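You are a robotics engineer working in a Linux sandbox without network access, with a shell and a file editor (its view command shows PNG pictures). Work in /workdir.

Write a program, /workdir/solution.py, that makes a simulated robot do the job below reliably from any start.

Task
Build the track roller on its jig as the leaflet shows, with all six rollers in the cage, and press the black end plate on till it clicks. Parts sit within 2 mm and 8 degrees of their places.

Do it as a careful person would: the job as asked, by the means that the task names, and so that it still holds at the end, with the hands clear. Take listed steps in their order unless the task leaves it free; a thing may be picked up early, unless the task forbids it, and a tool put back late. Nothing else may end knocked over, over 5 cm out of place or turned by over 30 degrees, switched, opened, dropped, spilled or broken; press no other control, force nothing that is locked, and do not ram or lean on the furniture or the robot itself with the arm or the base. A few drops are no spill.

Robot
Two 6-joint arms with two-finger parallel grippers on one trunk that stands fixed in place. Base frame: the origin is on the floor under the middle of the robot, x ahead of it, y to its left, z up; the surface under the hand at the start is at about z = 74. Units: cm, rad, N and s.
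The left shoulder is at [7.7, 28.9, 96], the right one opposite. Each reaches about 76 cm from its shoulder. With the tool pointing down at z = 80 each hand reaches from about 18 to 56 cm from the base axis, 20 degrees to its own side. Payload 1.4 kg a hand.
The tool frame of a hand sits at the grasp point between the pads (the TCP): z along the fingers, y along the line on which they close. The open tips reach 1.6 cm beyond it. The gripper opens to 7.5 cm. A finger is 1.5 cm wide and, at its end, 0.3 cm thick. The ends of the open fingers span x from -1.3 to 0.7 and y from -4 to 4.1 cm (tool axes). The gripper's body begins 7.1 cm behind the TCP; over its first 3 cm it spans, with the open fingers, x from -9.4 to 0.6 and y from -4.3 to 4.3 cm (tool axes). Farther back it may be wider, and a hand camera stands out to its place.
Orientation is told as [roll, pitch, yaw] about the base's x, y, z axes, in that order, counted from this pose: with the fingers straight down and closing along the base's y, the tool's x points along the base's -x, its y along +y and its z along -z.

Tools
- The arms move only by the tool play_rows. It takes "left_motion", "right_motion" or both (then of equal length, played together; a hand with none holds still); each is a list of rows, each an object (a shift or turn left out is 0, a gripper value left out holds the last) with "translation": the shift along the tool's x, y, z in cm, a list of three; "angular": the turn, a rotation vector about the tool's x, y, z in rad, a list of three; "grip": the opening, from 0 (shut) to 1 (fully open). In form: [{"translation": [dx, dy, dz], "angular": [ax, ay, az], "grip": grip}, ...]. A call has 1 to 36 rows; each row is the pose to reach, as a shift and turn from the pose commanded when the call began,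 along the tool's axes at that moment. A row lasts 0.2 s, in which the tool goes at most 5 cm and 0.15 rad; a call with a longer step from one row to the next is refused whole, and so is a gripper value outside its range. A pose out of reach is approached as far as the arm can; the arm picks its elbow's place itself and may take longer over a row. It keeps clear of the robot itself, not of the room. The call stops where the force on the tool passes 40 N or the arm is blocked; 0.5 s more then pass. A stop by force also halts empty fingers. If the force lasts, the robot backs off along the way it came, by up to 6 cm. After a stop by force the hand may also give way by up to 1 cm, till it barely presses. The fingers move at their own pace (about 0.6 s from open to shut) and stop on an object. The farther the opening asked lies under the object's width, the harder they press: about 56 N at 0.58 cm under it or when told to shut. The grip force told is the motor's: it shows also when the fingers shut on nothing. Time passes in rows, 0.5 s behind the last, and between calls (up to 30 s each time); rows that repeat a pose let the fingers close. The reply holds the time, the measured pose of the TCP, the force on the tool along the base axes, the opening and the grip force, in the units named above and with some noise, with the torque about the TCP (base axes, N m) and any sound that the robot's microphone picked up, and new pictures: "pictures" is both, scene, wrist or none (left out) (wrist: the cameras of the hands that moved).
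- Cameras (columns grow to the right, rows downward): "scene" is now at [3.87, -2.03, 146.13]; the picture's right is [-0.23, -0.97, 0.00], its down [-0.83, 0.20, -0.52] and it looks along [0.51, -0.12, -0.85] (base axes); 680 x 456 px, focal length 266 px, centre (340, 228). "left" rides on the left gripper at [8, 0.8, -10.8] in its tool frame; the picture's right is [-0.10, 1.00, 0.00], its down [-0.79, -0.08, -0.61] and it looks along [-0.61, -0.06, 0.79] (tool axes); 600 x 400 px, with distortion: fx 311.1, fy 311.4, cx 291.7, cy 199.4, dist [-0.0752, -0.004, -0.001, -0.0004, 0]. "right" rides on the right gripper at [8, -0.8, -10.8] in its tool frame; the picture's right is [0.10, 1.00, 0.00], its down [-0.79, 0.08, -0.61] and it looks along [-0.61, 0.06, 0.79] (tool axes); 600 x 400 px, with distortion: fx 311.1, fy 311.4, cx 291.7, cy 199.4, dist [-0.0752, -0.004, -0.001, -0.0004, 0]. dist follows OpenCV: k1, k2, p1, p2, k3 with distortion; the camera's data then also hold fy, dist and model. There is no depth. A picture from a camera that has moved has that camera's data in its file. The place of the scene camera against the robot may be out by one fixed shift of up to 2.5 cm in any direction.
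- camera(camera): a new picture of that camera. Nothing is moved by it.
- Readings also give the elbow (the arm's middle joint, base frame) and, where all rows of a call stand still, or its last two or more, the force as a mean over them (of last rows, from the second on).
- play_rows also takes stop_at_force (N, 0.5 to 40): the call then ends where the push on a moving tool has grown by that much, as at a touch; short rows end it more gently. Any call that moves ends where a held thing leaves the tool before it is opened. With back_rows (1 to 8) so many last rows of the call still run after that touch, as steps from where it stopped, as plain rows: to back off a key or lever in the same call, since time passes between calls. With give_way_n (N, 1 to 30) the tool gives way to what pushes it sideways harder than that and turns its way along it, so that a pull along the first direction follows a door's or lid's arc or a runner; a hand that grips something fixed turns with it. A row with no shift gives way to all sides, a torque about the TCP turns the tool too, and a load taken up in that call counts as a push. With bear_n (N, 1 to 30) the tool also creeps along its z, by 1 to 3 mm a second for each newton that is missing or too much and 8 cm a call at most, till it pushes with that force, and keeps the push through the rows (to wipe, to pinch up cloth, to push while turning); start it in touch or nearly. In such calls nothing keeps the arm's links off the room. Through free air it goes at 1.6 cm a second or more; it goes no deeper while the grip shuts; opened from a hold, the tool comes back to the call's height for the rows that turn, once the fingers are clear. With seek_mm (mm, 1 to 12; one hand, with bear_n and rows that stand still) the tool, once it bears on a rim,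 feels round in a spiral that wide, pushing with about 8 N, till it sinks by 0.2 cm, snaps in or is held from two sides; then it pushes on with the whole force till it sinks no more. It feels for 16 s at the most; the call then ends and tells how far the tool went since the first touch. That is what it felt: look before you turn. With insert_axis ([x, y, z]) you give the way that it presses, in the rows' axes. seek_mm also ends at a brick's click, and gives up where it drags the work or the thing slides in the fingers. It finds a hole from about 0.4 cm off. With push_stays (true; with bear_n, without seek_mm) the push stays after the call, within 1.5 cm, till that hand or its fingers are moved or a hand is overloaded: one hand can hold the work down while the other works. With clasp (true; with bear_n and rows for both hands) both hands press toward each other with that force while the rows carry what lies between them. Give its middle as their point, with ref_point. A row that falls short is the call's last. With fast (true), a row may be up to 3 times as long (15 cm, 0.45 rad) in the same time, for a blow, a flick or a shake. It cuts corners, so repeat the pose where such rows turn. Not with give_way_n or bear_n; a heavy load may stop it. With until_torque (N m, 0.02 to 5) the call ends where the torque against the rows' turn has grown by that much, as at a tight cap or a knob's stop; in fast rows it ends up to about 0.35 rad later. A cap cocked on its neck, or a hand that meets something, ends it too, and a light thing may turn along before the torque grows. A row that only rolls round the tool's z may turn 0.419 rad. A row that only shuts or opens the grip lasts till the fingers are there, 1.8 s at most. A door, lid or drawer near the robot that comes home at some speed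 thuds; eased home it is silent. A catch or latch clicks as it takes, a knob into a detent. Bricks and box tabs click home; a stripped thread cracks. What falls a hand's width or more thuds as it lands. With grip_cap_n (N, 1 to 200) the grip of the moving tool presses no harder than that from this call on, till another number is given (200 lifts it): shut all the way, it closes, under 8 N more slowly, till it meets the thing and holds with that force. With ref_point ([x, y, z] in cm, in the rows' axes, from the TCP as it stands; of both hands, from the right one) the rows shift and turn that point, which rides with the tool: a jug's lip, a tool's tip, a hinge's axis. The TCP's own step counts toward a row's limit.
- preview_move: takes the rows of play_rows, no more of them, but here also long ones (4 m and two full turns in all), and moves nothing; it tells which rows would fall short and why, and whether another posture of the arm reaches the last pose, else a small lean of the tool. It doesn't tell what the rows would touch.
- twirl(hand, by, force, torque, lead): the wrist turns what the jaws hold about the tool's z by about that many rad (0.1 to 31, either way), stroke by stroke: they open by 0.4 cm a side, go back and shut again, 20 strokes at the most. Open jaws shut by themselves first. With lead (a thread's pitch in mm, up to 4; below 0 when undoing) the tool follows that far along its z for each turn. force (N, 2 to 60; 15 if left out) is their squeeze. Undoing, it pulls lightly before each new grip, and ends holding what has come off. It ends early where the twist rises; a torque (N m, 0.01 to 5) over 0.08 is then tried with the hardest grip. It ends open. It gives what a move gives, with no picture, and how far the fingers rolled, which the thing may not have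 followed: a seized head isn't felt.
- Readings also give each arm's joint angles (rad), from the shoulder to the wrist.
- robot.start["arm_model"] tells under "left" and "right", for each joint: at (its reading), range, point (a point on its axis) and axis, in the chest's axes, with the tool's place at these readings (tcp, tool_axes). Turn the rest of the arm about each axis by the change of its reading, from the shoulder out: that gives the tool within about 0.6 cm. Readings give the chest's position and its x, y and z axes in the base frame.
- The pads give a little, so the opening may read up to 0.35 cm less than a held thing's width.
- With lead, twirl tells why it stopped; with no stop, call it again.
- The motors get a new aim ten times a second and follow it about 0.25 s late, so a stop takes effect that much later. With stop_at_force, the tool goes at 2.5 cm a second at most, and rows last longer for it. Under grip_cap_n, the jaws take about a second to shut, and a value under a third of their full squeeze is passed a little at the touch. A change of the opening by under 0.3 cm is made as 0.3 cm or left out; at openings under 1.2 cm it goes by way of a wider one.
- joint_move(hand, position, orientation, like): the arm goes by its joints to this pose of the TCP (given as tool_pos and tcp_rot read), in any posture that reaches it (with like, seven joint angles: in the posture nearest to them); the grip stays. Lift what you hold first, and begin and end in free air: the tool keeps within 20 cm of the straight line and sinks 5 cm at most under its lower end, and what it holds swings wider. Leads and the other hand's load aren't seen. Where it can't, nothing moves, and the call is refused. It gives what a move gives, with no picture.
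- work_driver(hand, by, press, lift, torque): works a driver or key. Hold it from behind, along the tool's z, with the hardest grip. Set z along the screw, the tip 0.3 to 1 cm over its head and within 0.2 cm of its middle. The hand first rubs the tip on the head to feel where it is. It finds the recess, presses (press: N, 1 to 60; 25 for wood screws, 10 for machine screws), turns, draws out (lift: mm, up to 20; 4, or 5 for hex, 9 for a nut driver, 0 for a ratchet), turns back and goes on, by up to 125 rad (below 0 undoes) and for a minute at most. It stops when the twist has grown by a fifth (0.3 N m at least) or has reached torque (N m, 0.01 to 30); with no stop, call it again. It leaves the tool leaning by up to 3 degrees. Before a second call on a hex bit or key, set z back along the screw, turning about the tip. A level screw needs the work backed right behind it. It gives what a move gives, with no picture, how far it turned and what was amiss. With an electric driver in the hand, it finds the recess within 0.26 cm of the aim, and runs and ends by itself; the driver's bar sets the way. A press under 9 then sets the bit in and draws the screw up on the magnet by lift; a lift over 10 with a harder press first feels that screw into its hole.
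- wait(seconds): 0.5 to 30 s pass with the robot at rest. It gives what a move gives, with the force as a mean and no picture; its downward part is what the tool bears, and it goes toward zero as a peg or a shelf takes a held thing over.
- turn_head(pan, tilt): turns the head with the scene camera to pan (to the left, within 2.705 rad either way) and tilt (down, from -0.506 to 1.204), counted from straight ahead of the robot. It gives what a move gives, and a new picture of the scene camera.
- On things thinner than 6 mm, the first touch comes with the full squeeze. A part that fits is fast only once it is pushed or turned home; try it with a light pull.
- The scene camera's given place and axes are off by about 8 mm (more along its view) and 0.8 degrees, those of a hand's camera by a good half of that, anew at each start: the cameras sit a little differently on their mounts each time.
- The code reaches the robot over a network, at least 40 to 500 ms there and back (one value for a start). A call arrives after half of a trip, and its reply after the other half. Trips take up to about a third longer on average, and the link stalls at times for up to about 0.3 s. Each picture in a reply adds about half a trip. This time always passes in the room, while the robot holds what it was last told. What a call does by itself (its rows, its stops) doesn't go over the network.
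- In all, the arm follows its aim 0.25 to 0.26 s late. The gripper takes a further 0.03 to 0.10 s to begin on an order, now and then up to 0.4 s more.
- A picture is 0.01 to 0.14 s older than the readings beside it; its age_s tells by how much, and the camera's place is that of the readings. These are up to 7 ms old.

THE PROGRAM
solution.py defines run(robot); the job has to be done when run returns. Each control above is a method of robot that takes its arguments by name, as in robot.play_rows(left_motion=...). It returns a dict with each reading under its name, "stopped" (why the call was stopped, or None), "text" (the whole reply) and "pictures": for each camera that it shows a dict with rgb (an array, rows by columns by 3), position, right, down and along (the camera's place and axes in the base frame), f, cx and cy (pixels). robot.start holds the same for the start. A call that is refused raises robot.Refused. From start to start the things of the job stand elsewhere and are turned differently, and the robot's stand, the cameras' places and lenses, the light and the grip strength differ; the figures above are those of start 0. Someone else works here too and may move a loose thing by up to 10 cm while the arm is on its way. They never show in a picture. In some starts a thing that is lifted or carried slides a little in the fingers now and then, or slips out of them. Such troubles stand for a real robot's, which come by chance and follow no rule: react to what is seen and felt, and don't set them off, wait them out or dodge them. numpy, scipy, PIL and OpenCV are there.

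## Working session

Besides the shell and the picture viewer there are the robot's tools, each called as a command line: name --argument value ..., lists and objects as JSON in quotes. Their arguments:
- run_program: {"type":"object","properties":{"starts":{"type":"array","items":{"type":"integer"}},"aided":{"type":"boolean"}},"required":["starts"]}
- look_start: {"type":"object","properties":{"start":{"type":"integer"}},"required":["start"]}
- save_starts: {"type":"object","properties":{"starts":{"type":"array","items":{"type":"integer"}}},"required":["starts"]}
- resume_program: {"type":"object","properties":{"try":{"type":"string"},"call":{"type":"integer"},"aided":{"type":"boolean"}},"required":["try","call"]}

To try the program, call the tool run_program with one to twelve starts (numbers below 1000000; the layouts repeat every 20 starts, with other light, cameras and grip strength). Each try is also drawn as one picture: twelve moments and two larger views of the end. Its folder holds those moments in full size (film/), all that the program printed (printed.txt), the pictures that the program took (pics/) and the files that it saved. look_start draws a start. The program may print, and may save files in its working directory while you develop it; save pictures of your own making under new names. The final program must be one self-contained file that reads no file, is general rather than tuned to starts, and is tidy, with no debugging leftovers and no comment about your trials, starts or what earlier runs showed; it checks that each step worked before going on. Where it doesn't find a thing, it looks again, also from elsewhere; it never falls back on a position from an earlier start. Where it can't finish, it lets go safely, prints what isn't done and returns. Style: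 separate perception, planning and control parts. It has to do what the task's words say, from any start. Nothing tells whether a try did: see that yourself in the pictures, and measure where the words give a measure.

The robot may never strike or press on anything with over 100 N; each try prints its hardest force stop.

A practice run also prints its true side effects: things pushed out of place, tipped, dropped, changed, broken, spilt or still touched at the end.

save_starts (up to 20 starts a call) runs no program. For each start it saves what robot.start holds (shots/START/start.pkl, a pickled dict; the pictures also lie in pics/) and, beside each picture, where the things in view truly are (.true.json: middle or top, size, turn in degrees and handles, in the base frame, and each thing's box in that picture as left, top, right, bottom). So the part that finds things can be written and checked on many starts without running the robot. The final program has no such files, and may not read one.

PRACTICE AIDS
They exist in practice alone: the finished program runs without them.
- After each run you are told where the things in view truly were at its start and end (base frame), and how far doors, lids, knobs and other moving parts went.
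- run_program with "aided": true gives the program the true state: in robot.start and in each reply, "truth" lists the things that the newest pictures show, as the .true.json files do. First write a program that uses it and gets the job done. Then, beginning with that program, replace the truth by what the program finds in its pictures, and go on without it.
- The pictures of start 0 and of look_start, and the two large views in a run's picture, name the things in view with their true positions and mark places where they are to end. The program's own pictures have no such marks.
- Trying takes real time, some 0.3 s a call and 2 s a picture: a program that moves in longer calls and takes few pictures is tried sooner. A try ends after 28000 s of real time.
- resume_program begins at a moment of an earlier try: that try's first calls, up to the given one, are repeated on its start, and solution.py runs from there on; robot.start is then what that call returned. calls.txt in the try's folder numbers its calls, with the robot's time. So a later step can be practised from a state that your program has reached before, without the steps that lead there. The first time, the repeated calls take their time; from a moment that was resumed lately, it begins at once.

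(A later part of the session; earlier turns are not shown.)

```bash
cd /workdir; cat src/a_geometry.py src/b_view.py src/c_jig.py
```

```text
"""Builds the track roller on its jig: race, cage, tyre, six rollers, end plate.

Lengths are in cm and angles in rad. Poses are 4 x 4 matrices. The room's frame is
the base frame, tied to the jig, so that both arms and all cameras agree on it.
"""
from dataclasses import dataclass
from functools import cached_property

import cv2
import numpy as np
from scipy import ndimage
from scipy.optimize import least_squares
from scipy.spatial.transform import Rotation

# ======================================================================================
# Geometry
# ======================================================================================

X, Y, Z = np.eye(3)
TABLE = 74.0
FINGERS_DOWN = np.diag([-1.0, 1.0, -1.0, 1.0])


def shift(offset):
    """The pose(s) that shift by offset."""
    offset = np.asarray(offset, float)
    pose = np.zeros(offset.shape[:-1] + (4, 4)) + np.eye(4)
    pose[..., :3, 3] = offset
    return pose


def turn(axis, angle):
    """The pose(s) that turn about coordinate axis 0, 1 or 2."""
    angle = np.asarray(angle, float)
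    pose = np.zeros(angle.shape + (4, 4)) + np.eye(4)
    i, j = (axis + 1) % 3, (axis + 2) % 3
    pose[..., i, i] = pose[..., j, j] = np.cos(angle)
    pose[..., j, i] = np.sin(angle)
    pose[..., i, j] = -np.sin(angle)
    return pose


def nudge(step):
    """The pose made of a shift, step[:3], and a rotation vector, step[3:]."""
    pose = shift(step[:3])
    pose[:3, :3] = cv2.Rodrigues(np.array(step[3:], float))[0]
    return pose


def step_between(start, end):
    """The step for which start @ nudge(step) is end."""
    change = invert(start) @ end
    return np.r_[change[:3, 3], Rotation.from_matrix(change[:3, :3]).as_rotvec()]


def invert(pose):
    return np.linalg.inv(pose)


def carry(pose, points):
    """Points, given in the frame of pose, in the frame that pose is given in."""
    return np.asarray(points, float) @ pose[:3, :3].T + pose[:3, 3]


def carried(poses, points):
    """For each of many poses, the points that ride with it."""
    return points @ poses[:, :3, :3].swapaxes(1, 2) + place_of(poses)[:, None]


def place_of(pose):
    return pose[..., :3, 3]


def heading_of(pose):
    return float(np.arctan2(pose[1, 0], pose[0, 0]))


def lean_of(pose):
    """The angle between the z axis of pose and the vertical."""
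    return float(np.arccos(np.clip(pose[2, 2], -1, 1)))


def upright(point, yaw=0.0):
    return shift(point) @ turn(2, yaw)


def hand_pose(point, yaw, tilt):
    """The tool at point, fingers down, then tilted away from its camera and turned."""
    return shift(point) @ turn(2, yaw) @ turn(1, -np.asarray(tilt)) @ FINGERS_DOWN


def spoke(angle):
    """Level unit vector(s) at the given angle(s)."""
    angle = np.asarray(angle, float)
    return np.stack([np.cos(angle), np.sin(angle), np.zeros_like(angle)], -1)


def unit(vectors):
    return vectors / (np.linalg.norm(vectors, axis=-1, keepdims=True) + 1e-12)


def wrap(angle, period=2 * np.pi):
    return (angle + period / 2) % period - period / 2


def apart(a, b):
    """The level distance between points."""
    return np.linalg.norm(np.asarray(a)[..., :2] - np.asarray(b)[..., :2], axis=-1)


def beyond_box(points, half):
    """How far points lie outside a level rectangle about the origin; below zero inside."""
    over = np.abs(np.asarray(points)[..., :2]) - half
    return np.linalg.norm(np.maximum(over, 0), axis=-1) + np.minimum(over.max(-1), 0)


class Kinematics:
    """One arm's chain. Its six angles count from the arm standing straight up."""

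    AXES = (2, 1, 1, 1, 0, 2)
    REPORTED = [0, 1, 3, 4, 5, 6]
    LEAST_BEND = 0.47

    def __init__(self, start, side):
        model = start["arm_model"][side]
        chest = np.array(start["chest position"], float)
        points = np.array(model["point"])[self.REPORTED] + chest
        axes = unit(np.array(model["axis"])[self.REPORTED])
        tool = shift(chest + model["tcp"])
        tool[:3, :3] = Rotation.from_matrix(np.array(model["tool_axes"]).T).as_matrix()
        wrist = points[4] + axes[4] * ((points[5] - points[4]) @ axes[4])
        self.base = np.r_[points[0, :2], points[1, 2]]
        self.shoulder = float(apart(points[1], points[0]))
        self.upper = np.linalg.norm(points[2] - points[1])
        self.fore = np.linalg.norm(points[3] - points[2])
        self.link = np.linalg.norm(wrist - points[3])
        self.wrist = carry(invert(tool), wrist)
        angles = self.angles(tool)
        frames = self.frames(angles)
        sense = np.array([np.sign(frames[j][:3, a] @ axes[j]) for j, a in enumerate(self.AXES)])
        room = (np.array(model["range"]) - np.array(model["at"])[:, None])[self.REPORTED]
        self.limits = np.sort(angles[:, None] + sense[:, None] * room, axis=1)
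        self.limits[2, 0] = max(self.limits[2, 0], self.LEAST_BEND)

    def frames(self, angles):
        """The poses of the six joints and of the tool."""
        angles = np.asarray(angles, float)
        offsets = (self.base, self.shoulder * X, self.upper * Z, self.fore * Z,
                   self.link * Z, 0 * Z)
        pose, frames = np.eye(4), []
        for joint, (offset, axis) in enumerate(zip(offsets, self.AXES)):
            pose = pose @ shift(offset) @ turn(axis, angles[..., joint])
            frames.append(pose)
        return frames + [pose @ shift(-self.wrist)]

    def tool(self, angles):
        return self.frames(angles)[-1]

    def angles(self, tool):
        """The joint angles for the tool's pose(s); out of reach, the elbow is straight."""
        wrist = place_of(tool) + tool[..., :3, :3] @ self.wrist - self.base
        swing = np.arctan2(wrist[..., 1], wrist[..., 0])
        local = turn(2, -swing) @ tool
        pitch = np.arctan2(local[..., 0, 2], local[..., 2, 2]) % (2 * np.pi)
        out = np.hypot(wrist[..., 0], wrist[..., 1]) - self.shoulder - self.link * np.sin(pitch)
        up = wrist[..., 2] - self.link * np.cos(pitch)
        cosine = (out**2 + up**2 - self.upper**2 - self.fore**2) / (2 * self.upper * self.fore)
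        bend = np.arccos(np.clip(cosine, -1, 1))
        lift = np.arctan2(out, up) - np.arctan2(self.fore * np.sin(bend),
                                                self.upper + self.fore * np.cos(bend))
        sway = -np.arcsin(np.clip(local[..., 1, 2], -1, 1))
        roll = np.arctan2(local[..., 1, 0], local[..., 1, 1])
        return np.stack([swing, lift, bend, pitch - lift - bend, sway, roll], -1)

    def slack(self, angles):
        """How far the angles keep from the nearest joint limit; below zero beyond it."""
        return np.minimum(angles - self.limits[:, 0], self.limits[:, 1] - angles).min(-1)

    def weight_torques(self, angles):
        """Roughly what gravity asks of each joint, in N m."""
        frames = self.frames(angles)
        at = [place_of(frame) for frame in frames]
        hand = place_of(frames[6] @ shift([-3.5, 0, -9]))
        masses = ((1, 1.4, (at[1] + at[2]) / 2), (2, 0.9, 0.4 * at[2] + 0.6 * at[3]),
                  (3, 0.4, at[4]), (4, 0.4, at[5]), (5, 0.7, hand))
        torques = np.zeros(np.shape(angles))
        for joint, axis in enumerate(self.AXES):
            for last, mass, centre in masses:
                if last >= joint:
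                    moment = np.cross(centre - at[joint], -0.0981 * mass * Z)
                    torques[..., joint] += (moment * frames[joint][..., :3, axis]).sum(-1)
        return torques

# ======================================================================================
# Perception: pictures
# ======================================================================================


def stated_pose(picture):
    """The camera's pose as the robot states it."""
    pose = shift(picture["position"])
    axes = np.c_[picture["right"], picture["down"], picture["along"]]
    pose[:3, :3] = Rotation.from_matrix(axes).as_matrix()
    return pose


def wood_among(red, blue):
    """Which pixels show wood: the warmest colour, but for tape and brass, that is common."""
    warmth = np.log((red + 1) / (blue + 1))
    lit = (red > 45) & (warmth < 1.0)
    if lit.sum() < 50:
        return red >= 0
    warmest = np.percentile(warmth[lit], 95)
    return lit & (np.abs(warmth - warmest + 0.07) < 0.13)


class View:
    """A picture and its camera, with the colours measured against the bench's wood.

    light: brightness, 1 on wood. cool: blue beyond the wood's share, 0 on wood in any
    shade, above 0 on steel, paper and the jig, below 0 on brass and tape. hue: the like,
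    but regardless of brightness. green: beyond the wood's share. The blockers tell what stands in the camera's way.
    """

    def __init__(self, picture, pose, blockers=()):
        self.pose, self.blockers = pose, list(blockers)
        self.focal = np.array([picture["f"], picture.get("fy", picture["f"])], float)
        self.centre = np.array([picture["cx"], picture["cy"]], float) - 0.5
        self.lens = np.array(picture.get("dist", np.zeros(5)), float)
        rgb = np.asarray(picture["rgb"], np.float32)
        self.size = np.array(rgb.shape[1::-1])
        red, green, blue = rgb[::3, ::3].reshape(-1, 3).T
        wood = wood_among(red, blue)
        share = float(np.median(blue[wood] / (red[wood] + 1)))
        level = float(np.median(red[wood])) + 1
        self.light = rgb.sum(-1) / (float(np.median((red + green + blue)[wood])) + 1)
        green = np.log((rgb[..., 1] + 12) / np.sqrt((rgb[..., 0] + 12) * (rgb[..., 2] + 12)))
        self.green = green - np.median(green[::3, ::3].ravel()[wood])
        self.cool = (rgb[..., 2] - share * rgb[..., 0]) / level
        self.hue = np.log((rgb[..., 2] + 12 * share) / (share * (rgb[..., 0] + 12)))

    @property
    def eye(self):
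        return self.pose[:3, 3]

    @cached_property
    def steel(self):
        grey = ramp(-np.abs(ndimage.uniform_filter(self.green, 3) + 0.06), -0.3, -0.2)
        return ramp(self.hue, 0.15, 0.35) * ramp(-self.hue, -1.0, -0.85) * grey

    @cached_property
    def mirror(self):
        """Steel, also where it mirrors something black."""
        return np.maximum(self.steel, ramp(-self.light, -0.32, -0.2))

    @cached_property
    def brass(self):
        return ramp(-self.hue, 0.1, 0.3)

    @cached_property
    def foreign(self):
        """Neither wood nor yellow tape."""
        return ramp(self.hue, 0.18, 0.35)

    @cached_property
    def shade(self):
        return -np.log(np.clip(self.light, 0.1, 1.3))

    @cached_property
    def unblocked(self):
        """1 at the pixels that no blocker close to the camera covers."""
        spots = np.stack(np.meshgrid(*(np.arange(2, size, 4) for size in self.size)), -1)
        rays = np.dstack([(spots - self.centre) / self.focal, np.ones(spots.shape[:2])])
        points = carry(self.pose, rays[..., None, :] * np.arange(5, 15, 0.25)[:, None])
        covered = np.zeros(spots.shape[:2], bool)
        for contains in self.blockers:
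            covered |= contains(points).any(-1)
        clear = ~ndimage.binary_dilation(covered, iterations=2)
        return cv2.resize(clear.astype(np.float32), tuple(self.size.tolist()))

    def pixels(self, points):
        local = (np.asarray(points, float) - self.eye) @ self.pose[:3, :3]
        x, y = (local[..., i] / np.maximum(local[..., 2], 1e-3) for i in (0, 1))
        k1, k2, p1, p2, k3 = self.lens
        r2 = np.minimum(x * x + y * y, 2.5)
        gain = 1 + r2 * (k1 + r2 * (k2 + r2 * k3))
        bent = (x * gain + 2 * p1 * x * y + p2 * (r2 + 2 * x * x),
                y * gain + 2 * p2 * x * y + p1 * (r2 + 2 * y * y))
        return np.stack(bent, -1) * self.focal + self.centre

    def shows(self, pixels, border=3):
        return np.all((pixels >= border) & (pixels <= self.size - 1 - border), axis=-1)

    @staticmethod
    def sample(channel, pixels, smooth=cv2.INTER_LINEAR):
        spots = np.clip(pixels, -1e3, 1e4).astype(np.float32).reshape(-1, 2)
        count = len(spots)
        spots = np.resize(spots, (count // 1024 + 1, 1024, 2))
        values = cv2.remap(channel, spots, None, smooth, borderMode=cv2.BORDER_REPLICATE)
        return values.ravel()[:count].reshape(pixels.shape[:-1])


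class Grid:
    """A square of cells on the bench."""

    def __init__(self, middle, reach, cell):
        self.cell = cell
        steps = np.arange(-round(reach / cell), round(reach / cell) + 1) * cell
        self.corner = np.asarray(middle, float)[:2] + steps[0]
        self.xy = np.stack(np.meshgrid(steps, steps, indexing="ij"), -1) + np.asarray(middle)[:2]

    def points(self, z):
        return np.dstack([self.xy, np.full(self.xy.shape[:2], z)])

    def lookup(self, values, points):
        index = np.rint((np.asarray(points)[..., :2] - self.corner) / self.cell).astype(int)
        index = np.clip(index, 0, len(values) - 1)
        return values[index[..., 0], index[..., 1]]

    def mean_over(self, values, shape, reach):
        """For each cell, the mean of values over shape(x, y), laid around that cell."""
        offsets = Grid((0, 0), reach, self.cell).xy
        kernel = shape(offsets[..., 0], offsets[..., 1]).astype(np.float32)
        return cv2.filter2D(values.astype(np.float32), -1, kernel / kernel.sum())


def ramp(values, low, high):
    """0 up to low, 1 from high on."""
    return np.clip((values - low) / (high - low), 0, 1)


# ======================================================================================
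# Perception: fitting outlines
# ======================================================================================

# An outline has a row for each point of an edge, in the thing's own frame: the point,
# the way along the edge, a way across it, the channel that shows it, and whether that
# channel rises (1) or falls (-1) across it, or may do either (0).
LIGHT, COOL, HUE = range(3)
FAINTEST = np.array([0.03, 0.015, 0.04])


def edge_rows(points, along, across, channel, sense):
    columns = np.broadcast_arrays(points, along, across)
    return np.c_[np.hstack(columns), np.tile([channel, sense], (len(columns[0]), 1))]


def line_edge(start, end, across, channel, sense, count):
    points = np.linspace(start, end, 2 * count + 1)[1::2]
    return edge_rows(points, unit(np.subtract(end, start)), np.array(across, float), channel, sense)


def ring_edge(eye, radius, z, side, channel, sense, count=48, middle=(0, 0, 0)):
    """A level circle: its "near" or "far" side as seen from eye, or "all" of it."""
    out = spoke((np.arange(count) + 0.5) * 2 * np.pi / count)
    points = middle + radius * out + z * Z
    near = ((eye - points) * out).sum(1) > 0
    rows = edge_rows(points, np.cross(Z, out), out, channel, sense)
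    return rows[{"near": near, "far": ~near, "all": near | True}[side]]


def wall_edges(eye, radius, low, high, channel, sense, count=6):
    """The two sides of an upright cylinder as seen from eye."""
    half = np.arccos(min(radius / max(np.hypot(*eye[:2]), 1e-6), 1))
    outs = spoke(np.arctan2(eye[1], eye[0]) + np.array([-half, half]))
< truncated lines 366-372 >
...  to_local = invert(pose)

    def contains(points):
        local = carry(to_local, points)
        radius, z = np.hypot(local[..., 0], local[..., 1]), local[..., 2]
        return np.any([(radius >= inner) & (radius < outer) & (z > foot) & (z < top)
                       for inner, outer, foot, top in shape], axis=0)
    return contains


def in_sight(view, points, blockers):
    """Which points the camera sees past the blockers (tests like that of tubes)."""
    clear = view.shows(view.pixels(points))
    steps = np.r_[np.arange(0.2, 3, 0.1), np.arange(3, 22, 0.3)]
    to_eye = view.eye - points
    lengths = np.minimum(steps, np.linalg.norm(to_eye, axis=-1)[..., None] - 3)
    rays = points[..., None, :] + unit(to_eye)[..., None, :] * lengths[..., None]
    for contains in blockers:
        clear &= ~contains(rays).any(-1)
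    return clear


@dataclass
class Fit:
    pose: np.ndarray
    support: float = 0.0
    seen: float = 0.0
    doubt: np.ndarray = None


class OutlineFitter:
    """Finds the pose at which a thing's outline lies on the edges of a view."""

    def __init__(self, view, outline, body=(), blockers=()):
        self.view, self.outline, self.body = view, outline, body
        self.blockers = view.blockers + list(blockers)
        self.channels = (view.light, view.cool, view.hue)

    def lay_out(self, pose):
        """The rows in sight, their pixels, the way across them there, and their share."""
        rows = self.outline(carry(invert(pose), self.view.eye))
        blockers = self.blockers + ([tubes(pose, self.body)] if self.body else [])
        clear = in_sight(self.view, carry(pose, rows[:, :3]), blockers)
        rows = rows[clear]
        pixels, along, across = (self.view.pixels(carry(pose, rows[:, :3] + 0.01 * way))
                                 for way in (0, rows[:, 3:6], rows[:, 6:9]))
        normals = unit(along - pixels)[:, ::-1] * [1, -1]
        normals *= np.sign(((across - pixels) * normals).sum(1))[:, None]
        return rows, pixels, normals, clear.mean()

    def values(self, rows, pixels, smooth=cv2.INTER_LINEAR):
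        """Each row's channel at its pixels, in units of the faintest edge."""
        values = np.zeros(pixels.shape[:-1], np.float32)
        for index, channel in enumerate(self.channels):
            mine = rows[:, 9] == index
            if mine.any():
                values[mine] = View.sample(channel, pixels[mine], smooth) / FAINTEST[index]
        return values

    def search(self, pose, reach, heights):
        """The best shift of pose: within reach along its x and y, by heights along its z."""
        rows, pixels, normals, _ = self.lay_out(pose)
        if len(rows) < 6:
            return pose
        cell = max(1.5 * np.linalg.norm(place_of(pose) - self.view.eye) / self.view.focal[0],
                   reach / 22)
        offsets = Grid((0, 0), reach, cell).points(0).reshape(-1, 3)
        offsets = offsets[np.linalg.norm(offsets, axis=1) <= reach]
        offsets = np.vstack([offsets + height * Z for height in heights])
        spots = self.view.pixels(carry(pose, rows[:, None, :3] + offsets))
        across = 2.0 * normals[:, None]
        rise = self.values(rows, spots + across) - self.values(rows, spots - across)
        rise = np.where(rows[:, 10:] == 0, np.abs(rise) - 1.5, rise * rows[:, 10:])
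        return pose @ shift(offsets[np.argmax(np.tanh(rise / 6).sum(0))])

    def find_edges(self, rows, pixels, normals, window):
        """How far across each row the edge lies, in pixels, and how clear it is (0 to 1)."""
        steps = np.arange(-2 * window - 5, 2 * window + 5.1) / 2
        spots = pixels[:, None] + normals[:, None] * steps[:, None]
        slope = 2 * ndimage.gaussian_filter1d(self.values(rows, spots, cv2.INTER_CUBIC), 1.4, order=1)
        slope = np.where(rows[:, 10:] == 0, np.abs(slope), slope * rows[:, 10:])
        before, here, after = slope[:, 3:-5], slope[:, 4:-4], slope[:, 5:-3]
        peaks = np.where((here >= before) & (here > after), np.maximum(here, 0), 0)
        best = np.argmax(peaks * np.exp(-0.5 * (steps[4:-4] / window) ** 2), axis=1)
        before, here, after, peak = (a[np.arange(len(rows)), best] for a in (before, here, after, peaks))
        offset = steps[4:-4][best] + 0.25 * (before - after) / np.minimum(before - 2 * here + after, -1e-6)
        return np.where(peak > 0, offset, 0), ramp(peak, 0.4, 1.4)

    def refine(self, pose, guess, spread, windows):
        """Pulls pose onto the edges; spread says how far each freedom may leave guess."""
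        firmness = np.diag(1 / np.square(spread))
        for window in windows:
            rows, pixels, normals, seen = self.lay_out(pose)
            if len(rows) < 6:
                return Fit(guess)
            offsets, clarity = self.find_edges(rows, pixels, normals, window)
            points = rows[:, :3]
            pull = np.stack([((self.view.pixels(carry(pose, points + 1e-3 * way)) - pixels)
                              * normals).sum(1) / 1e-3 for way in (X, Y, Z)], 1)
            pull = np.c_[pull, np.cross(points, pull)]
            step = np.zeros(6)
            for scale in (1.0, 0.5, 0.3, 0.25):
                weights = clarity / (1 + ((offsets - pull @ step) / (scale * window)) ** 2) ** 2
                weights = weights / (0.35 * window) ** 2
                doubt = np.linalg.inv(pull.T @ (pull * weights[:, None]) + firmness)
                step = doubt @ (pull.T @ (weights * offsets) - firmness @ step_between(guess, pose))
            pose = pose @ nudge(step)
        support = np.mean(clarity * (np.abs(offsets - pull @ step) < 0.9))
        return Fit(pose, float(support), float(seen), doubt)

    def fit(self, guess, spread, reach=0.0, heights=(0.0,), windows=(4, 3, 2, 2)):
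        start = self.search(guess, reach, heights) if reach else guess
        return self.refine(start, guess, spread, windows)

# ======================================================================================
# Perception: the jig
# ======================================================================================

PLATE_TOP = TABLE + 0.8
PLATE_HALF = (4.55, 5.15)
WASHERS = np.array([(x, y, 0) for x in (-3.5, 3.5) for y in (-4.1, 4.1)])


def spot_jig(view, middle, reach):
    """The jig's rough pose (at the table's level), or None: a blue plate with a dark
    boss, on bare wood."""
    grid = Grid(middle, reach, 0.3)
    pixels = view.pixels(grid.points(PLATE_TOP))
    hue, light = view.sample(view.hue, pixels), view.sample(view.light, pixels)
    seen = view.shows(pixels)
    blue = ramp(hue, 0.7, 0.95) * seen
    wood = ramp(-np.abs(hue), -0.45, -0.25) * ramp(light, 0.2, 0.4) * seen
    boss = grid.mean_over(ramp(hue, 0.9, 1.3) + wood, lambda x, y: np.hypot(x, y) < 1.7, 2)
    best = (0.2, None)
    for yaw in np.radians(np.arange(-90, 90, 5)):
        def beyond(x, y):
            along, across = x * np.cos(yaw) + y * np.sin(yaw), y * np.cos(yaw) - x * np.sin(yaw)
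            return np.maximum(np.abs(along) - PLATE_HALF[0], np.abs(across) - PLATE_HALF[1])
        inside = grid.mean_over(
            blue, lambda x, y: ramp(-beyond(x, y), -0.3, 0.3) * (np.hypot(x, y) > 3.3), 9)
        around = grid.mean_over(
            wood - blue, lambda x, y: ramp(-np.abs(beyond(x, y) - 0.8), -1.0, -0.4), 9)
        score = inside * np.maximum(around, 0) * (1 - boss)
        cell = np.unravel_index(np.argmax(score), score.shape)
        if score[cell] > best[0]:
            best = (score[cell], upright(np.r_[grid.xy[cell], TABLE], yaw))
    return best[1]


JIG_BODY = ((0, 2.1, 0.8, 1.9), (0, 0.45, 1.9, 3.8))
BOLT_BODY = ((0, 0.85, 0, 0.97), (0, 0.6, 0, 1.4))


def off_bolts(jig, points):
    """The level distance from points to the nearest of the jig's bolts."""
    return np.min([apart(points, bolt) for bolt in carry(jig, WASHERS)], axis=0)


def jig_outline(eye):
    edges = [ring_edge(eye, 2.176, 0.8, "near", COOL, 1, 60),
             ring_edge(eye, 2.176, 1.92, "far", COOL, 1, 60)]
    for out, along, (depth, half) in ((X, Y, PLATE_HALF), (Y, X, PLATE_HALF[::-1])):
        for way in (out, -out):
            middle = way * (depth + 0.063 * (eye @ way > depth)) + 0.8 * Z
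            ends = 0.94 * half * along
            edges.append(line_edge(middle - ends, middle + ends, way, COOL, -1, 26))
    for washer in WASHERS:
        edges += [ring_edge(eye, 0.85, 0.8, "near", HUE, 1, 16, washer),
                  ring_edge(eye, 0.85, 0.97, "far", HUE, 1, 16, washer)]
    return np.vstack(edges)


def find_jig(view):
    """The jig's pose in a view of the whole bench, or None."""
    rough = spot_jig(view, (42, 0), 32)
    if rough is None:
        return None
    fitter = OutlineFitter(view, jig_outline, JIG_BODY)
    fit = max((fitter.fit(rough @ turn(2, angle), [1, 1, 1.2, 0.01, 0.01, 0.1], windows=(2, 2, 1.5, 1.5))
               for angle in (0, np.pi / 2)), key=lambda fit: fit.support)
    return fit.pose if fit.support > 0.55 else None


def sight_jig_roughly(view, jig, anywhere):
    """How the jig shows to a camera whose pose is only roughly known; None if it doesn't."""
    guess = spot_jig(view, place_of(jig), 14) if anywhere else jig
    if guess is None:
        return None
    guess = upright(place_of(guess), heading_of(jig) + wrap(heading_of(guess) - heading_of(jig), np.pi / 2))
    fit = OutlineFitter(view, jig_outline, JIG_BODY).fit(
        guess, [2, 2, 1.5, 0.06, 0.06, 0.08], 2.0, (-1, 0, 1), (8, 6, 4, 3, 2, 2))
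    return fit if fit.support > 0.6 else None

# ======================================================================================
# Perception: the robot itself
# ======================================================================================

TIP = 1.6
TIP_FRONT, TIP_BACK = 0.6, -0.5
FULL_OPENING = 7.5
PLATFORM, PLATFORM_TOP = 16.0, 85.5


def finger_back(z):
    """The x of a finger's slanted edge."""
    return np.interp(z, [-4.7, -3.8, -2.7, TIP], [-9.4, -6.45, -4.95, TIP_BACK])


def finger_thickness(z):
    return np.interp(z, [-6.0, -2.0, TIP], [2.6, 1.0, 0.3])


def hand_blocker(tool, width, margin=0.15):
    """Tells of points whether they lie in the hand."""
    to_local = invert(tool)

    def contains(points):
        x, y, z = np.moveaxis(carry(to_local, points), -1, 0)
        depth = np.abs(y) - width / 2
        finger = ((z < TIP + margin) & (x > finger_back(z) - 1.5 * margin) & (depth > -margin)
                  & (depth < finger_thickness(z) + margin))
        return (x < TIP_FRONT + margin) & (finger | (z < -5.2) & (np.abs(y) < 7))
    return contains


def off_platform(points):
    """How far points of the base frame keep from the slab that carries the arms."""
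    return beyond_box(points[..., ::2] - (0, PLATFORM_TOP - 2.75), (PLATFORM, 2.75))


def fingers_outline(eye):
    edges = []
    for out in (Y, -Y):
        front, back = (x * X + out * FULL_OPENING / 2 + TIP * Z for x in (TIP_FRONT, TIP_BACK))
        corner = front + 0.3 * out
        edges += [line_edge(front, back, -out, LIGHT, 1, 8),
                  line_edge(back, back + [-2.3, 0, -2.23] + 0.075 * out, -out, LIGHT, 1, 8),
                  line_edge(front + 0.07 * out, corner - 0.07 * out, X, LIGHT, 1, 5),
                  line_edge(corner, corner + 0.27 * out - 1.5 * Z, out, LIGHT, 1, 10)]
    return np.vstack(edges)


def find_fingers(pictures, mount):
    """The camera's true pose on the tool, from pictures of the open fingers, or None."""
    blend = dict(pictures[0], rgb=np.mean([picture["rgb"] for picture in pictures], axis=0))
    fit = OutlineFitter(View(blend, mount), fingers_outline).fit(
        np.eye(4), [0.5, 0.5, 0.5, 0.005, 0.005, 0.005], 1.6, np.arange(-1.2, 1.3, 0.3),
        (4, 3, 2, 2, 2))
    return invert(fit.pose) @ mount if fit.support > 0.7 else None


class ArmModel:
    """Where a tool truly is at given motor angles, as learned from sights of the jig.

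    The errors are, in order: joint offsets (6), joint sag under gravity (6), a shift of
    the arm's base (3), and a turn of the camera on its mount about the fingertips (3).
    origin: where the base frame lies in the room, going by the tool's readings.
    """

    USUAL = np.r_[np.zeros(9), 0.009, 0.006, np.zeros(7)]
    SPREAD = np.r_[0.02, 0.015, 0.02, 0.045, 0.035, 0.045, 1e-4, 0.001, 0.002, 0.005, 0.007, 1e-4,
                   1.8, 1.5, 0.5, 0.005, 0.005, 0.005]
    PLAY = np.diag(np.square([0.07, 0.07, 0.04, 0.004, 0.004, 0.004]))

    def __init__(self, kin, mount):
        self.kin, self.bare_mount = kin, mount
        self.errors = self.USUAL.copy()
        self.sights, self.origin = [], np.zeros(3)

    def mount(self, errors=None):
        swivel = (self.errors if errors is None else errors)[15:]
        return shift(TIP * Z) @ nudge(np.r_[0, 0, 0, swivel]) @ shift(-TIP * Z) @ self.bare_mount

    def bend(self, angles, errors, torques=None):
        torques = self.kin.weight_torques(angles) if torques is None else torques
        return errors[:6] + errors[6:12] * torques

    def tool(self, angles):
        return shift(self.errors[12:15]) @ self.kin.tool(angles + self.bend(angles, self.errors))

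    def camera(self, angles):
        return self.tool(angles) @ self.mount()

    def angles(self, tool):
        """The motor angles that truly put the tool at the given pose(s)."""
        true = self.kin.angles(shift(-self.errors[12:15]) @ tool)
        return true - self.bend(true - self.errors[:6], self.errors)

    def in_platform(self, points):
        return off_platform(points - self.origin) < 0.2

    def on_base(self, tools, points):
        """Where points that ride with the tool poses are in the base frame: truly, and as
        the motors reckon."""
        return np.stack([carried(tools, points) - self.origin,
                         carried(self.kin.tool(self.angles(tools)), points)])

    def learn(self, angles, jig, fit):
        """Takes in that the camera, posed by this model, saw the jig as fit says."""
        weight = np.linalg.cholesky(np.linalg.inv(fit.doubt + self.PLAY)).T
        self.sights.append((angles, invert(self.camera(angles)) @ fit.pose, weight))
        angles, seen, weights = (np.array(column) for column in zip(*self.sights))
        torques = self.kin.weight_torques(angles)

        def misfit(scaled):
            errors = self.USUAL + scaled * self.SPREAD
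            tools = self.kin.tool(angles + self.bend(angles, errors, torques))
            off = invert(jig) @ shift(errors[12:15]) @ tools @ self.mount(errors) @ seen
            steps = np.c_[place_of(off), Rotation.from_matrix(off[:, :3, :3]).as_rotvec()]
            return np.r_[np.einsum("nij,nj->ni", weights, steps).ravel(), scaled]
        best = least_squares(misfit, (self.errors - self.USUAL) / self.SPREAD, loss="soft_l1",
                             f_scale=2.5)
        self.errors = self.USUAL + best.x * self.SPREAD
        self.origin = place_of(self.tool(angles) - self.kin.tool(angles)).mean(0)
```

```bash
cd /workdir; sed -n 168,185p src/b_view.py; cat src/d_parts.py src/e1_survey.py
```

```text
def wall_edges(eye, radius, low, high, channel, sense, count=6):
    """The two sides of an upright cylinder as seen from eye."""
    half = np.arccos(min(radius / max(np.hypot(*eye[:2]), 1e-6), 1))
    outs = spoke(np.arctan2(eye[1], eye[0]) + np.array([-half, half]))
    return np.vstack([line_edge(radius * out + low * Z, radius * out + high * Z, out,
                                channel, sense, count) for out in outs])


def tubes(pose, shape):
    """Tells of points whether they lie in tubes (inner and outer radius, foot, top)."""
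    to_local = invert(pose)

    def contains(points):
        local = carry(to_local, points)
        radius, z = np.hypot(local[..., 0], local[..., 1]), local[..., 2]
        return np.any([(radius >= inner) & (radius < outer) & (z > foot) & (z < top)

# ======================================================================================
# Perception: the parts
# ======================================================================================

# A part's frame lies in the middle of its underside, with z along its axis. The cage's
# x points at a pocket.


def either_way(make_edge):
    """An edge whose background is unknown: it may show in brightness or in hue."""
    return np.vstack([make_edge(LIGHT, 0), make_edge(COOL, 0)])


def race_outline(eye):
    return np.vstack([either_way(lambda *look: ring_edge(eye, 2.585, 0.48, "all", *look, 60)),
                      ring_edge(eye, 2.59, 0.02, "near", LIGHT, 0, 40),
                      ring_edge(eye, 0.49, 3.65, "all", LIGHT, 1, 40)])


PRONGS = turn(2, (np.arange(6) + 0.5) * np.pi / 3)
PRONG_WAIST = np.array([(2.15, 0.38, 1.45), (2.15, -0.38, 1.45), (1.25, 0, 1.45)])
PRONG_TIP = np.array([(2.1, 0.25, 1.8), (2.1, -0.25, 1.8), (1.42, 0, 1.8)])


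def cage_outline(eye):
    edges = [ring_edge(eye, 1.1, 0.3, "near", COOL, -1, 36), ring_edge(eye, 1.1, 0, "far", COOL, -1, 36),
             ring_edge(eye, 2.24, 0, "near", COOL, 1), ring_edge(eye, 2.24, 0.28, "far", COOL, 1)]
    for waist, tip in zip(carried(PRONGS, PRONG_WAIST), carried(PRONGS, PRONG_TIP)):
        for k in range(3):
            out = np.cross(Z, tip[k] - tip[k - 1])
            edges += [line_edge(tip[k - 1], tip[k], out, LIGHT, 0, 2),
                      line_edge(waist[k] - 1.1 * Z, waist[k], np.cross(Z, eye - waist[k]), LIGHT, 0, 3)]
            if k != 1:
                edges.append(line_edge(waist[k - 1], waist[k], out, LIGHT, 0, 2))
    return np.vstack(edges)


def prong_tips_outline(eye):
    """What shows of the cage inside the tyre."""
    return np.vstack([line_edge(tip[2], tip[k], tip[k] - tip[1 - k], LIGHT, 0, 4)
                      for tip in carried(PRONGS, PRONG_TIP) for k in (0, 1)])


def tyre_outline(eye):
    return np.vstack([either_way(lambda *look: ring_edge(eye, 2.89, 2.32, "all", *look, 60)),
                      either_way(lambda *look: ring_edge(eye, 2.34, 2.29, "all", *look, 48))])


def end_plate_outline(eye):
    return np.vstack([ring_edge(eye, 1.5, 0.8, "all", LIGHT, 1), ring_edge(eye, 1.7, 0.8, "all", LIGHT, -1),
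                      ring_edge(eye, 2.58, 0.78, "far", LIGHT, 0), ring_edge(eye, 2.58, 0.02, "near", LIGHT, 0)])


def roller_outline(eye):
    """The bevel round the top. At a slant, its near side shows as a bright band."""
    if np.hypot(*eye[:2]) < 0.3 * eye[2]:
        return either_way(lambda *look: ring_edge(eye, 0.59, 1.9, "all", *look, 24))
    return np.vstack([either_way(lambda *look: ring_edge(eye, 0.6, 1.9, "far", *look, 24)),
                      ring_edge(eye, 0.6, 1.9, "near", LIGHT, -1, 24),
                      ring_edge(eye, 0.5, 2.0, "near", LIGHT, 0, 24)])


@dataclass(frozen=True)
class Kind:
    """A kind of part: its shape, how it is held, and how high it sits on the jig.

    body: its tubes (inner and outer radius, foot, top). rims: the circles (radius, height)
    that show as edges. grip_height: of the fingertips over its underside. waist: where on
    its axis it is gripped when it lies askew. facets: in how many equal steps round it the
    fingers may take hold (0 for anywhere). entry: the height at which its underside may
    first meet the work on the jig. fall: from how high it is let go there.
    """

    name: str
    outline: object
    body: tuple
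    grip_width: float
    grip_height: float
    opening: float
    rims: tuple = ()
    waist: float = 0.0
    facets: int = 0
    entry: float = 0.0
    seat: float = 0.0
    fall: float = -0.1

    @property
    def radius(self):
        return max(tube[1] for tube in self.body)

    @property
    def height(self):
        return max(tube[3] for tube in self.body)

    @property
    def core(self):
        """The body, a little shrunk, so that it doesn't hide its own edges."""
        return tuple((inner + 0.1 * (inner > 0), outer - 0.1, foot + 0.08, top - 0.08)
                     for inner, outer, foot, top in self.body)

    @property
    def bulk(self):
        """Tubes that are mostly filled with the part's stuff."""
        return ((1.2, 2.15, 0, 1.4),) if self.outline is cage_outline else self.core

    @property
    def corners(self):
        return [(outer, z) for _, outer, foot, top in self.body for z in (foot, top)]

    @property
    def skin(self):
        """Points on the part's rims and in its walls."""
        walls = [((inner + outer) / 2, (foot + top) / 2) for inner, outer, foot, top in self.body]
        return np.vstack([radius * spoke(np.arange(12) * np.pi / 6) + z * Z for radius, z in self.corners + walls])

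    def contour(self, eye):
        """An outline that holds from every side."""
        return np.vstack([ring_edge(eye, radius, z, "all", LIGHT, 0, int(60 * radius)) for radius, z in self.rims]
                         + [wall_edges(eye, outer, foot, top, LIGHT, 0, int(10 * (top - foot)))
                            for _, outer, foot, top in self.body])


RACE = Kind("inner race", race_outline, body=((0, 2.6, 0, 0.5), (0, 1.0, 0, 2.9), (0, 0.8, 0, 3.7)),
            rims=((2.6, 0), (2.6, 0.5), (1.0, 0.5), (1.0, 2.9), (0.8, 3.7), (0.49, 3.7), (0.49, 0)),
            grip_width=2.0, grip_height=1.3, opening=4.4, waist=0.25, entry=3.9, seat=2.0)
CAGE = Kind("cage", cage_outline, body=((1.1, 2.25, 0, 0.3), (2.25, 2.25, 0, 1.8)),
            rims=((2.25, 0), (2.25, 0.3), (1.1, 0), (1.1, 0.3)),
            grip_width=4.3, grip_height=0.65, opening=6.0, waist=0.25, facets=6, entry=5.7, seat=2.5)
TYRE = Kind("tyre", tyre_outline, body=((2.33, 2.95, 0, 2.35),),
            rims=((2.93, 0), (2.93, 2.35), (2.33, 0), (2.33, 2.35)),
            grip_width=5.9, grip_height=0.9, opening=7.5, waist=1.3, entry=4.5, seat=2.5)
ROLLER = Kind("roller", roller_outline, body=((0, 0.6, 0, 2.0),), rims=((0.6, 0.05), (0.6, 1.95)),
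              grip_width=1.2, grip_height=1.2, opening=2.7, waist=1.55, entry=4.9, seat=2.8, fall=1.05)
FALLEN_ROLLER = Kind("fallen roller", None, body=((0, 1.1, 0, 1.2),),
                     grip_width=1.2, grip_height=0.2, opening=2.7, facets=2)
END_PLATE = Kind("end plate", end_plate_outline, body=((0.85, 2.6, 0, 0.8),),
                 rims=((2.6, 0), (2.6, 0.8), (0.85, 0), (0.85, 0.8), (1.5, 0.8), (1.7, 0.8)),
                 grip_width=5.2, grip_height=0.15, opening=6.9, waist=0.4, entry=5.7, seat=4.9)
PARTS = (RACE, CAGE, TYRE, ROLLER, END_PLATE)
PITCH_RADIUS = 1.66


@dataclass(eq=False)
class Thing:
    """A part on the bench or on the jig. A fallen roller's x lies along its axis.

    score: how much it looks like such a part. sure: it has been seen from close by.
    """

    kind: Kind
    pose: np.ndarray
    score: float = 1.0
    sure: bool = False

    @property
    def foot(self):
        return place_of(self.pose)

    @property
    def middle(self):
        return carry(self.pose, self.kind.height / 2 * Z)

    @property
    def askew(self):
        return lean_of(self.pose) > 0.15

    @property
    def part(self):
        """The kind of part it is, however it lies."""
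        return ROLLER if self.kind is FALLEN_ROLLER else self.kind

    @property
    def claim(self):
        """Its claim to its spot. Bits of the larger parts may look like rollers."""
        return 2.0 if self.sure else min(self.score, 0.62 if self.part is ROLLER else 1.0)

# ======================================================================================
# Perception: the bench
# ======================================================================================


class TopView:
    """Views of the bench, laid onto a grid at any height and blended."""

    def __init__(self, views, middle, reach, cell=0.2):
        self.views, self.grid, self.layers = views, Grid(middle, reach, cell), {}

    def layer(self, feature, height):
        if (feature, height) not in self.layers:
            total = count = 0
            for view in self.views:
                pixels = view.pixels(self.grid.points(TABLE + height))
                shown = view.shows(pixels) * view.sample(view.unblocked, pixels)
                total, count = total + shown * view.sample(getattr(view, feature), pixels), count + shown
            self.layers[feature, height] = total / np.maximum(count, 1)
        return self.layers[feature, height]

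    def in_plain_view(self, margin):
        """The cells that, with a margin round them, show in one of the views."""
        shown = np.zeros(self.grid.xy.shape[:2], bool)
        for view in self.views:
            pixels = view.pixels(self.grid.points(TABLE + 1))
            shown |= view.shows(pixels) & (view.sample(view.unblocked, pixels) > 0.5)
        return ndimage.distance_transform_edt(shown) * self.grid.cell > margin

    def ring(self, feature, height, inner, outer, arc=(-np.pi, np.pi)):
        """For each cell, the feature's mean over a ring round it, or over an arc of that."""
        def shape(x, y):
            radius, angle = np.hypot(x, y), np.arctan2(y, x)
            return (radius >= inner) & (radius <= outer) & (angle >= arc[0]) & (angle <= arc[1])
        return self.grid.mean_over(self.layer(feature, height), shape, outer)

    def all_round(self, *ring):
        """Like ring, but of its faintest sixth."""
        return np.min([self.ring(*ring, (start, start + np.pi / 3))
                       for start in np.arange(-3, 3) * np.pi / 3], axis=0)

    def lone_disc(self, height):
        """For each cell, how much it looks like a roller's top with no more steel round it."""
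        return self.ring("mirror", height, 0, 0.45) - 2 * self.ring("mirror", height, 0.85, 1.25)

    def likeness(self, kind):
        """For each cell, how much it looks as if such a part stood on the table there."""
        ring, all_round = self.ring, self.all_round
        if kind is ROLLER:
            return ring("steel", 2.0, 0, 0.45) * ramp(-ring("foreign", 2.0, 1.1, 1.7), -0.5, -0.1)
        alone = ramp(-ring("foreign", 0.7, 3.5, 4.3), -0.75, -0.35)
        if kind is CAGE:
            return alone * ramp(all_round("brass", 0.8, 1.2, 2.2) - ring("brass", 0.8, 3, 4) / 2, 0, 0.35)
        if kind is TYRE:
            return alone * all_round("steel", 2.35, 2.45, 2.85) * ramp(-ring("steel", 2.35, 0, 2), -0.8, -0.3)
        white_ring = ramp(ring("shade", 0.8, 2.0, 2.4) - ring("shade", 0.8, 1.45, 1.75), 0.15, 0.45)
        if kind is RACE:
            return alone * all_round("steel", 0.5, 1.8, 2.4) * (1 - ndimage.maximum_filter(white_ring, 5))
        return (alone * white_ring * ramp(all_round("shade", 0.8, 2.0, 2.4), 0.1, 0.45)
                * ramp(ring("steel", 0.8, 1.2, 2.3), 0.25, 0.55))

    def peaks(self, kind, scores, least, height=0.0):
        """The things that the scores point at, the best first."""
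        tops = (scores >= ndimage.maximum_filter(scores, 7)) & (scores > least)
        things = []
        for score, xy in sorted(zip(scores[tops], self.grid.xy[tops]), key=lambda top: -top[0]):
            if all(apart(xy, thing.foot) > 2 * kind.radius for thing in things):
                things.append(Thing(kind, upright(np.r_[xy, TABLE + height]), float(score)))
        return things


BLOCK_HALF, BLOCK_HEIGHT = (4.0, 5.8), 1.2
BLOCK_HOLES = np.array([(x, y, 0) for x in (-2.1, 2.1) for y in (-4.0, 0, 4.0)])


def spot_block(above):
    """The pose of the wooden block, known by its six holes, or None."""
    darker = above.ring("shade", BLOCK_HEIGHT, 0, 0.5) - above.ring("shade", BLOCK_HEIGHT, 0.9, 1.4)
    filled = above.ring("steel", BLOCK_HEIGHT + 1, 0, 0.5)
    holes = np.maximum(ramp(darker, 0, 0.4), filled) * (1 - above.ring("foreign", BLOCK_HEIGHT, 0.9, 2.5)) ** 3
    best = (0.2, None)
    for yaw in np.radians(np.arange(-90, 90, 3)):
        marks = np.sort([np.roll(holes, -np.rint(hole[:2] / above.grid.cell).astype(int), (0, 1))
                         for hole in carry(turn(2, yaw), BLOCK_HOLES)], axis=0)[:4].mean(0)
        cell = np.unravel_index(np.argmax(marks), marks.shape)
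        if marks[cell] > best[0]:
            best = (marks[cell], upright(np.r_[above.grid.xy[cell], TABLE], yaw))
    return best[1]


def spot_fallen_roller(view, point):
    """The pose of a roller that lies on its side near point, or None: a steel oblong."""
    above = TopView([view], point, 3.0, 0.05)
    steel = ndimage.binary_opening(above.layer("steel", point[2] - TABLE + 1.05) > 0.5, iterations=3)
    patches, count = ndimage.label(steel)
    for cells in sorted((above.grid.xy[patches == index + 1] for index in range(count)),
                        key=lambda cells: apart(cells.mean(0), point))[:1]:
        spreads, ways = np.linalg.eigh(np.cov(cells.T))
        breadth, length = np.sqrt(12 * spreads)
        if 1.5 < length < 2.6 and 0.45 < breadth < min(1.25, length / 1.55):
            across = ways[:, 0]
            to_eye = unit(view.eye - point)[:2] @ across
            middle = cells.mean(0) - 0.2 * to_eye * across
            return upright(np.r_[middle, point[2]], np.arctan2(ways[1, 1], ways[0, 1]))
    return None


@dataclass
class Solid:
    """An upright prism that stands on a rectangle widened by radius. Where a touch from
    above does no harm, the room over it counts several times."""

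    pose: np.ndarray
    half: tuple
    radius: float
    top: float
    over: float = 1.0

    def beyond(self, points):
        return beyond_box(carry(invert(self.pose), points), self.half) - self.radius

    def distance(self, points):
        return np.maximum(self.beyond(points), self.over * (points[..., 2] - self.top))


def overlap(one, other):
    return apart(one.foot, other.foot) < one.kind.radius + other.kind.radius - 0.3


class Bench:
    """What is known of the bench: the jig, the block, the parts, and what else is there.

    refuted: suspects that a close look didn't bear out, each with the camera's place.
    failures: the spots of parts that couldn't be taken, once for each attempt.
    lost: a part that left the fingers and hasn't been seen since, as it was last held.
    """

    def __init__(self, view, jig):
        self.jig, self.lost = jig, None
        self.loose, self.built, self.refuted, self.failures = [], [], [], []
        above = TopView([view], (44, 0), 48)
        self.grid = above.grid
        cells = self.grid.points(TABLE)
        hidden = cells[..., 0] < PLATFORM + 6
        foreign = above.layer("foreign", 0) * (apart(cells, self.axis) > 9)
        bulk = self.grid.mean_over(foreign, lambda x, y: np.hypot(x, y) < 4.5, 4.5) > 0.72
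        self.scenery = (self.distance_to(bulk) < 2.8) & ~hidden
        self.block = spot_block(TopView([view], self.axis, 26))
        self.survey(above)
        self.heights = self.other_heights(above, (foreign > 0.5) & ~hidden)

    @property
    def axis(self):
        return place_of(self.jig)

    @property
    def cage(self):
        return next(thing for thing in self.built if thing.kind is CAGE)

    def beyond_bay(self, points):
        """How far points lie beyond the tape lines that mark off this job's part of the bench."""
        return np.abs(carry(invert(self.jig), points)[..., 1]) - 25

    def beyond_block(self, points):
        if self.block is None:
            return np.full(np.shape(points)[:-1], np.inf)
        return beyond_box(carry(invert(self.block), points), BLOCK_HALF)

    def ground(self, point):
        """The point dropped onto what carries a part there: jig plate, block or table."""
        on_plate = beyond_box(carry(invert(self.jig), point), PLATE_HALF) < 0.2
        height = PLATE_TOP if on_plate else TABLE + BLOCK_HEIGHT * (self.beyond_block(point) < 0)
        return np.r_[point[:2], height]

    def depths(self, points):
        """How deep points lie in the table, the block, the jig or the work; below zero outside."""
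        heights = points[..., 2]
        on_plate = -beyond_box(carry(invert(self.jig), points), PLATE_HALF)
        depths = [TABLE - heights, np.minimum(on_plate, PLATE_TOP - heights),
                  np.minimum(-self.beyond_block(points), TABLE + BLOCK_HEIGHT - heights)]
        for pose, body in ([(self.jig, JIG_BODY)] + [(pose, BOLT_BODY) for pose in self.jig @ shift(WASHERS)]
                           + [(thing.pose, thing.kind.body) for thing in self.built]):
            radius, z = apart(points, place_of(pose)), heights - pose[2, 3]
            depths += [np.min([outer - radius, radius - (inner or -outer), z - foot, top - z], axis=0)
                       for inner, outer, foot, top in body]
        return np.max(depths, axis=0)

    def distance_to(self, cells):
        return ndimage.distance_transform_edt(~cells) * self.grid.cell

    def other_heights(self, above, foreign):
        """How high things may stand that are no part of the job. Leaflets lean back."""
        cells = self.grid.points(TABLE)
        for thing in (thing for kind in PARTS for thing in self.likeliest(kind)):
            foreign &= apart(cells, thing.foot) > thing.kind.radius + 0.5 + 0.9 * thing.kind.height
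        foreign = ndimage.binary_opening(foreign, iterations=2)
        pale = above.layer("steel", 0) * (above.layer("shade", 0) < -0.1)
        paper = self.scenery & (self.grid.mean_over(pale, lambda x, y: np.hypot(x, y) < 4, 4) > 0.2)
        slope = 2.2 * self.distance_to(~(self.scenery | foreign))
        leaflets = self.distance_to(paper) <= 2
        others = (self.distance_to(foreign & ~leaflets) < 0.8) | (self.beyond_bay(cells) > 3)
        return np.maximum(6.5 * others, np.minimum(slope, 27) * (leaflets & (foreign | self.scenery)))

    def survey(self, above):
        """Notes what looks like a part on the table."""
        cells = above.grid.points(TABLE)
        plausible = (~self.grid.lookup(self.scenery, cells) & (cells[..., 0] > PLATFORM)
                     & (beyond_box(carry(invert(self.jig), cells), PLATE_HALF) > 0.5) & above.in_plain_view(1.2))
        for kind in filter(self.missing, PARTS):
            for thing in above.peaks(kind, above.likeness(kind) * plausible, 0.3):
                self.suspect(thing)

    def review(self, view, point):
        """Takes in a close view of a point's surroundings. Rollers suspected on bare wood go."""
        above = TopView([view], point, 16)
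        bare = above.in_plain_view(1.2) & (ndimage.maximum_filter(above.ring("mirror", 2.0, 0, 0.45), 9) < 0.2)
        self.loose = [thing for thing in self.loose if thing.sure or thing.kind is not ROLLER
                      or apart(thing.foot, point) > 9 or not above.grid.lookup(bare, thing.foot)]
        self.survey(above)

    def survey_jig(self, views):
        """Notes the rollers on and close to the jig, whose tops agree in many views."""
        above = TopView(views, self.axis, 10.0, 0.1)
        local = carry(invert(self.jig), above.grid.points(TABLE))
        beyond = beyond_box(local, PLATE_HALF)
        on_plate = ((beyond < 0.2) & (apart(local, 0 * Z) > (3.4 if self.built else 2.6))
                    & (off_bolts(np.eye(4), local) > 1.0))
        beside = (beyond > 0.4) & (beyond < 3.0)
        for kind, height, top, plausible in ((ROLLER, PLATE_TOP - TABLE, 2.8, on_plate),
                                             (ROLLER, 0, 2.0, beside), (FALLEN_ROLLER, 0, 1.0, beside)):
            scores = above.ring("steel", top, 0, 0.4) - above.ring("steel", top, 0.9, 1.3)
            for thing in above.peaks(kind, scores * plausible, 0.45, height):
                if kind is ROLLER:
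                    thing.score, thing.sure = 1.0, True
                    self.loose = [other for other in self.loose
                                  if other.part is not ROLLER or apart(other.foot, thing.foot) > 1.1]
                if not any(overlap(thing, other) and self.credit(other) > 0.5 for other in self.loose):
                    self.loose.append(thing)

    def suspect(self, thing):
        """Notes a thing, unless its spot is known to be taken or it has been noted before."""
        rivals = [other for other in self.loose
                  if overlap(thing, other) and (other.sure or other.part is thing.part)]
        if not any(other.sure or other.score > thing.score for other in rivals):
            self.loose = [other for other in self.loose if other not in rivals] + [thing]

    def credit(self, thing):
        """How likely a noted thing is to be the part that it looks like."""
        credit = 0.8 ** self.failures_at(thing.foot)
        if thing.sure:
            return credit
        outdone = any(other.claim > thing.claim and overlap(thing, other) for other in self.loose)
        astray = ramp(self.beyond_bay(thing.foot), 0, 3)
        return (credit * thing.score * 0.6 ** len(self.vain_looks(thing)) * (1 - 0.5 * astray)
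                * (0.3 if outdone else 1) * (0.45 if self.beyond_block(thing.foot) < 1.0 else 1))

    def failures_at(self, point):
        return sum(apart(foot, point) < 1.5 for foot in self.failures)

    def vain_looks(self, thing):
        """From where such a thing has been looked for at its spot, in vain."""
        return [eye for other, eye in self.refuted
                if other.part is thing.part and apart(other.foot, thing.foot) < 1.5]

    def missing(self, kind):
        """How many parts of the kind the work on the jig still lacks."""
        return (6 if kind is ROLLER else 1) - sum(thing.kind is kind for thing in self.built)

    def likeliest(self, kind):
        """The loose things most likely to be the missing parts of the kind."""
        things = [thing for thing in self.loose if thing.part is kind]
        return sorted(things, key=self.credit, reverse=True)[:self.missing(kind)]

    def seats(self, kind):
        """The poses on the jig that wait for a part of the kind."""
        if kind is not ROLLER:
            return [self.jig @ upright(kind.seat * Z, np.pi / 6)]
        pockets = [upright(self.axis + ROLLER.seat * Z, heading_of(self.cage.pose) + k * np.pi / 3)
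                   @ shift(PITCH_RADIUS * X) for k in range(6)]
        return [pocket for pocket in pockets if all(
            thing.kind is not ROLLER or apart(thing.foot, place_of(pocket)) > 0.8 for thing in self.built)]

    def confirm(self, thing):
        """Takes a part as found by a close look, in place of whatever was suspected there."""
        self.loose = [other for other in self.loose if not overlap(thing, other)] + [thing]
        shadow = thing.kind.radius + 1.5 + 0.9 * thing.kind.height
        self.heights[(apart(self.grid.xy, thing.foot) < shadow) & ~self.scenery] = 0

    def forget(self, thing):
        self.loose = [other for other in self.loose if other is not thing]

    def build_in(self, thing):
        """Takes a part as seated on the jig."""
        foot = np.r_[(thing.foot if thing.kind is ROLLER else self.axis)[:2], TABLE + thing.kind.seat]
        self.built.append(Thing(thing.kind, upright(foot, heading_of(thing.pose)), sure=True))
        self.lost = None
        self.loose = [other for other in self.loose
                      if self.missing(other.part) and apart(other.foot, self.axis) > 3]

    def turn_cage(self, angle):
        """Takes in that the cage has turned, and its rollers with it."""
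        for thing in self.built:
            if thing.kind in (CAGE, ROLLER):
                thing.pose = upright(self.axis, angle) @ shift(-self.axis) @ thing.pose

    def obstacles(self):
        """The loose things that are likely to be real."""
        likely = [thing for kind in PARTS for thing in self.likeliest(kind)]
        return [thing for thing in self.loose if thing.sure or thing in likely or self.credit(thing) > 0.7]

    def solids(self, without=None):
        """What stands in a hand's way, other than the heights and the thing left out."""
        solids = [Solid(self.jig, PLATE_HALF, 0.05, PLATE_TOP + 0.4),
                  Solid(self.jig, (0, 0), 2.2, TABLE + 2.0), Solid(self.jig, (0, 0), 0.5, TABLE + 3.9)]
        if self.block is not None:
            solids.append(Solid(self.block, BLOCK_HALF, 0.3, TABLE + BLOCK_HEIGHT))
        for thing in self.built + self.obstacles():
            if thing is not without:
                margin, over = (0, 4) if thing in self.built else (0.25, 1)
                solids += [Solid(thing.pose, (0, 0), outer + margin, thing.foot[2] + top, over)
                           for _, outer, _, top in thing.kind.body]
        return solids
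```

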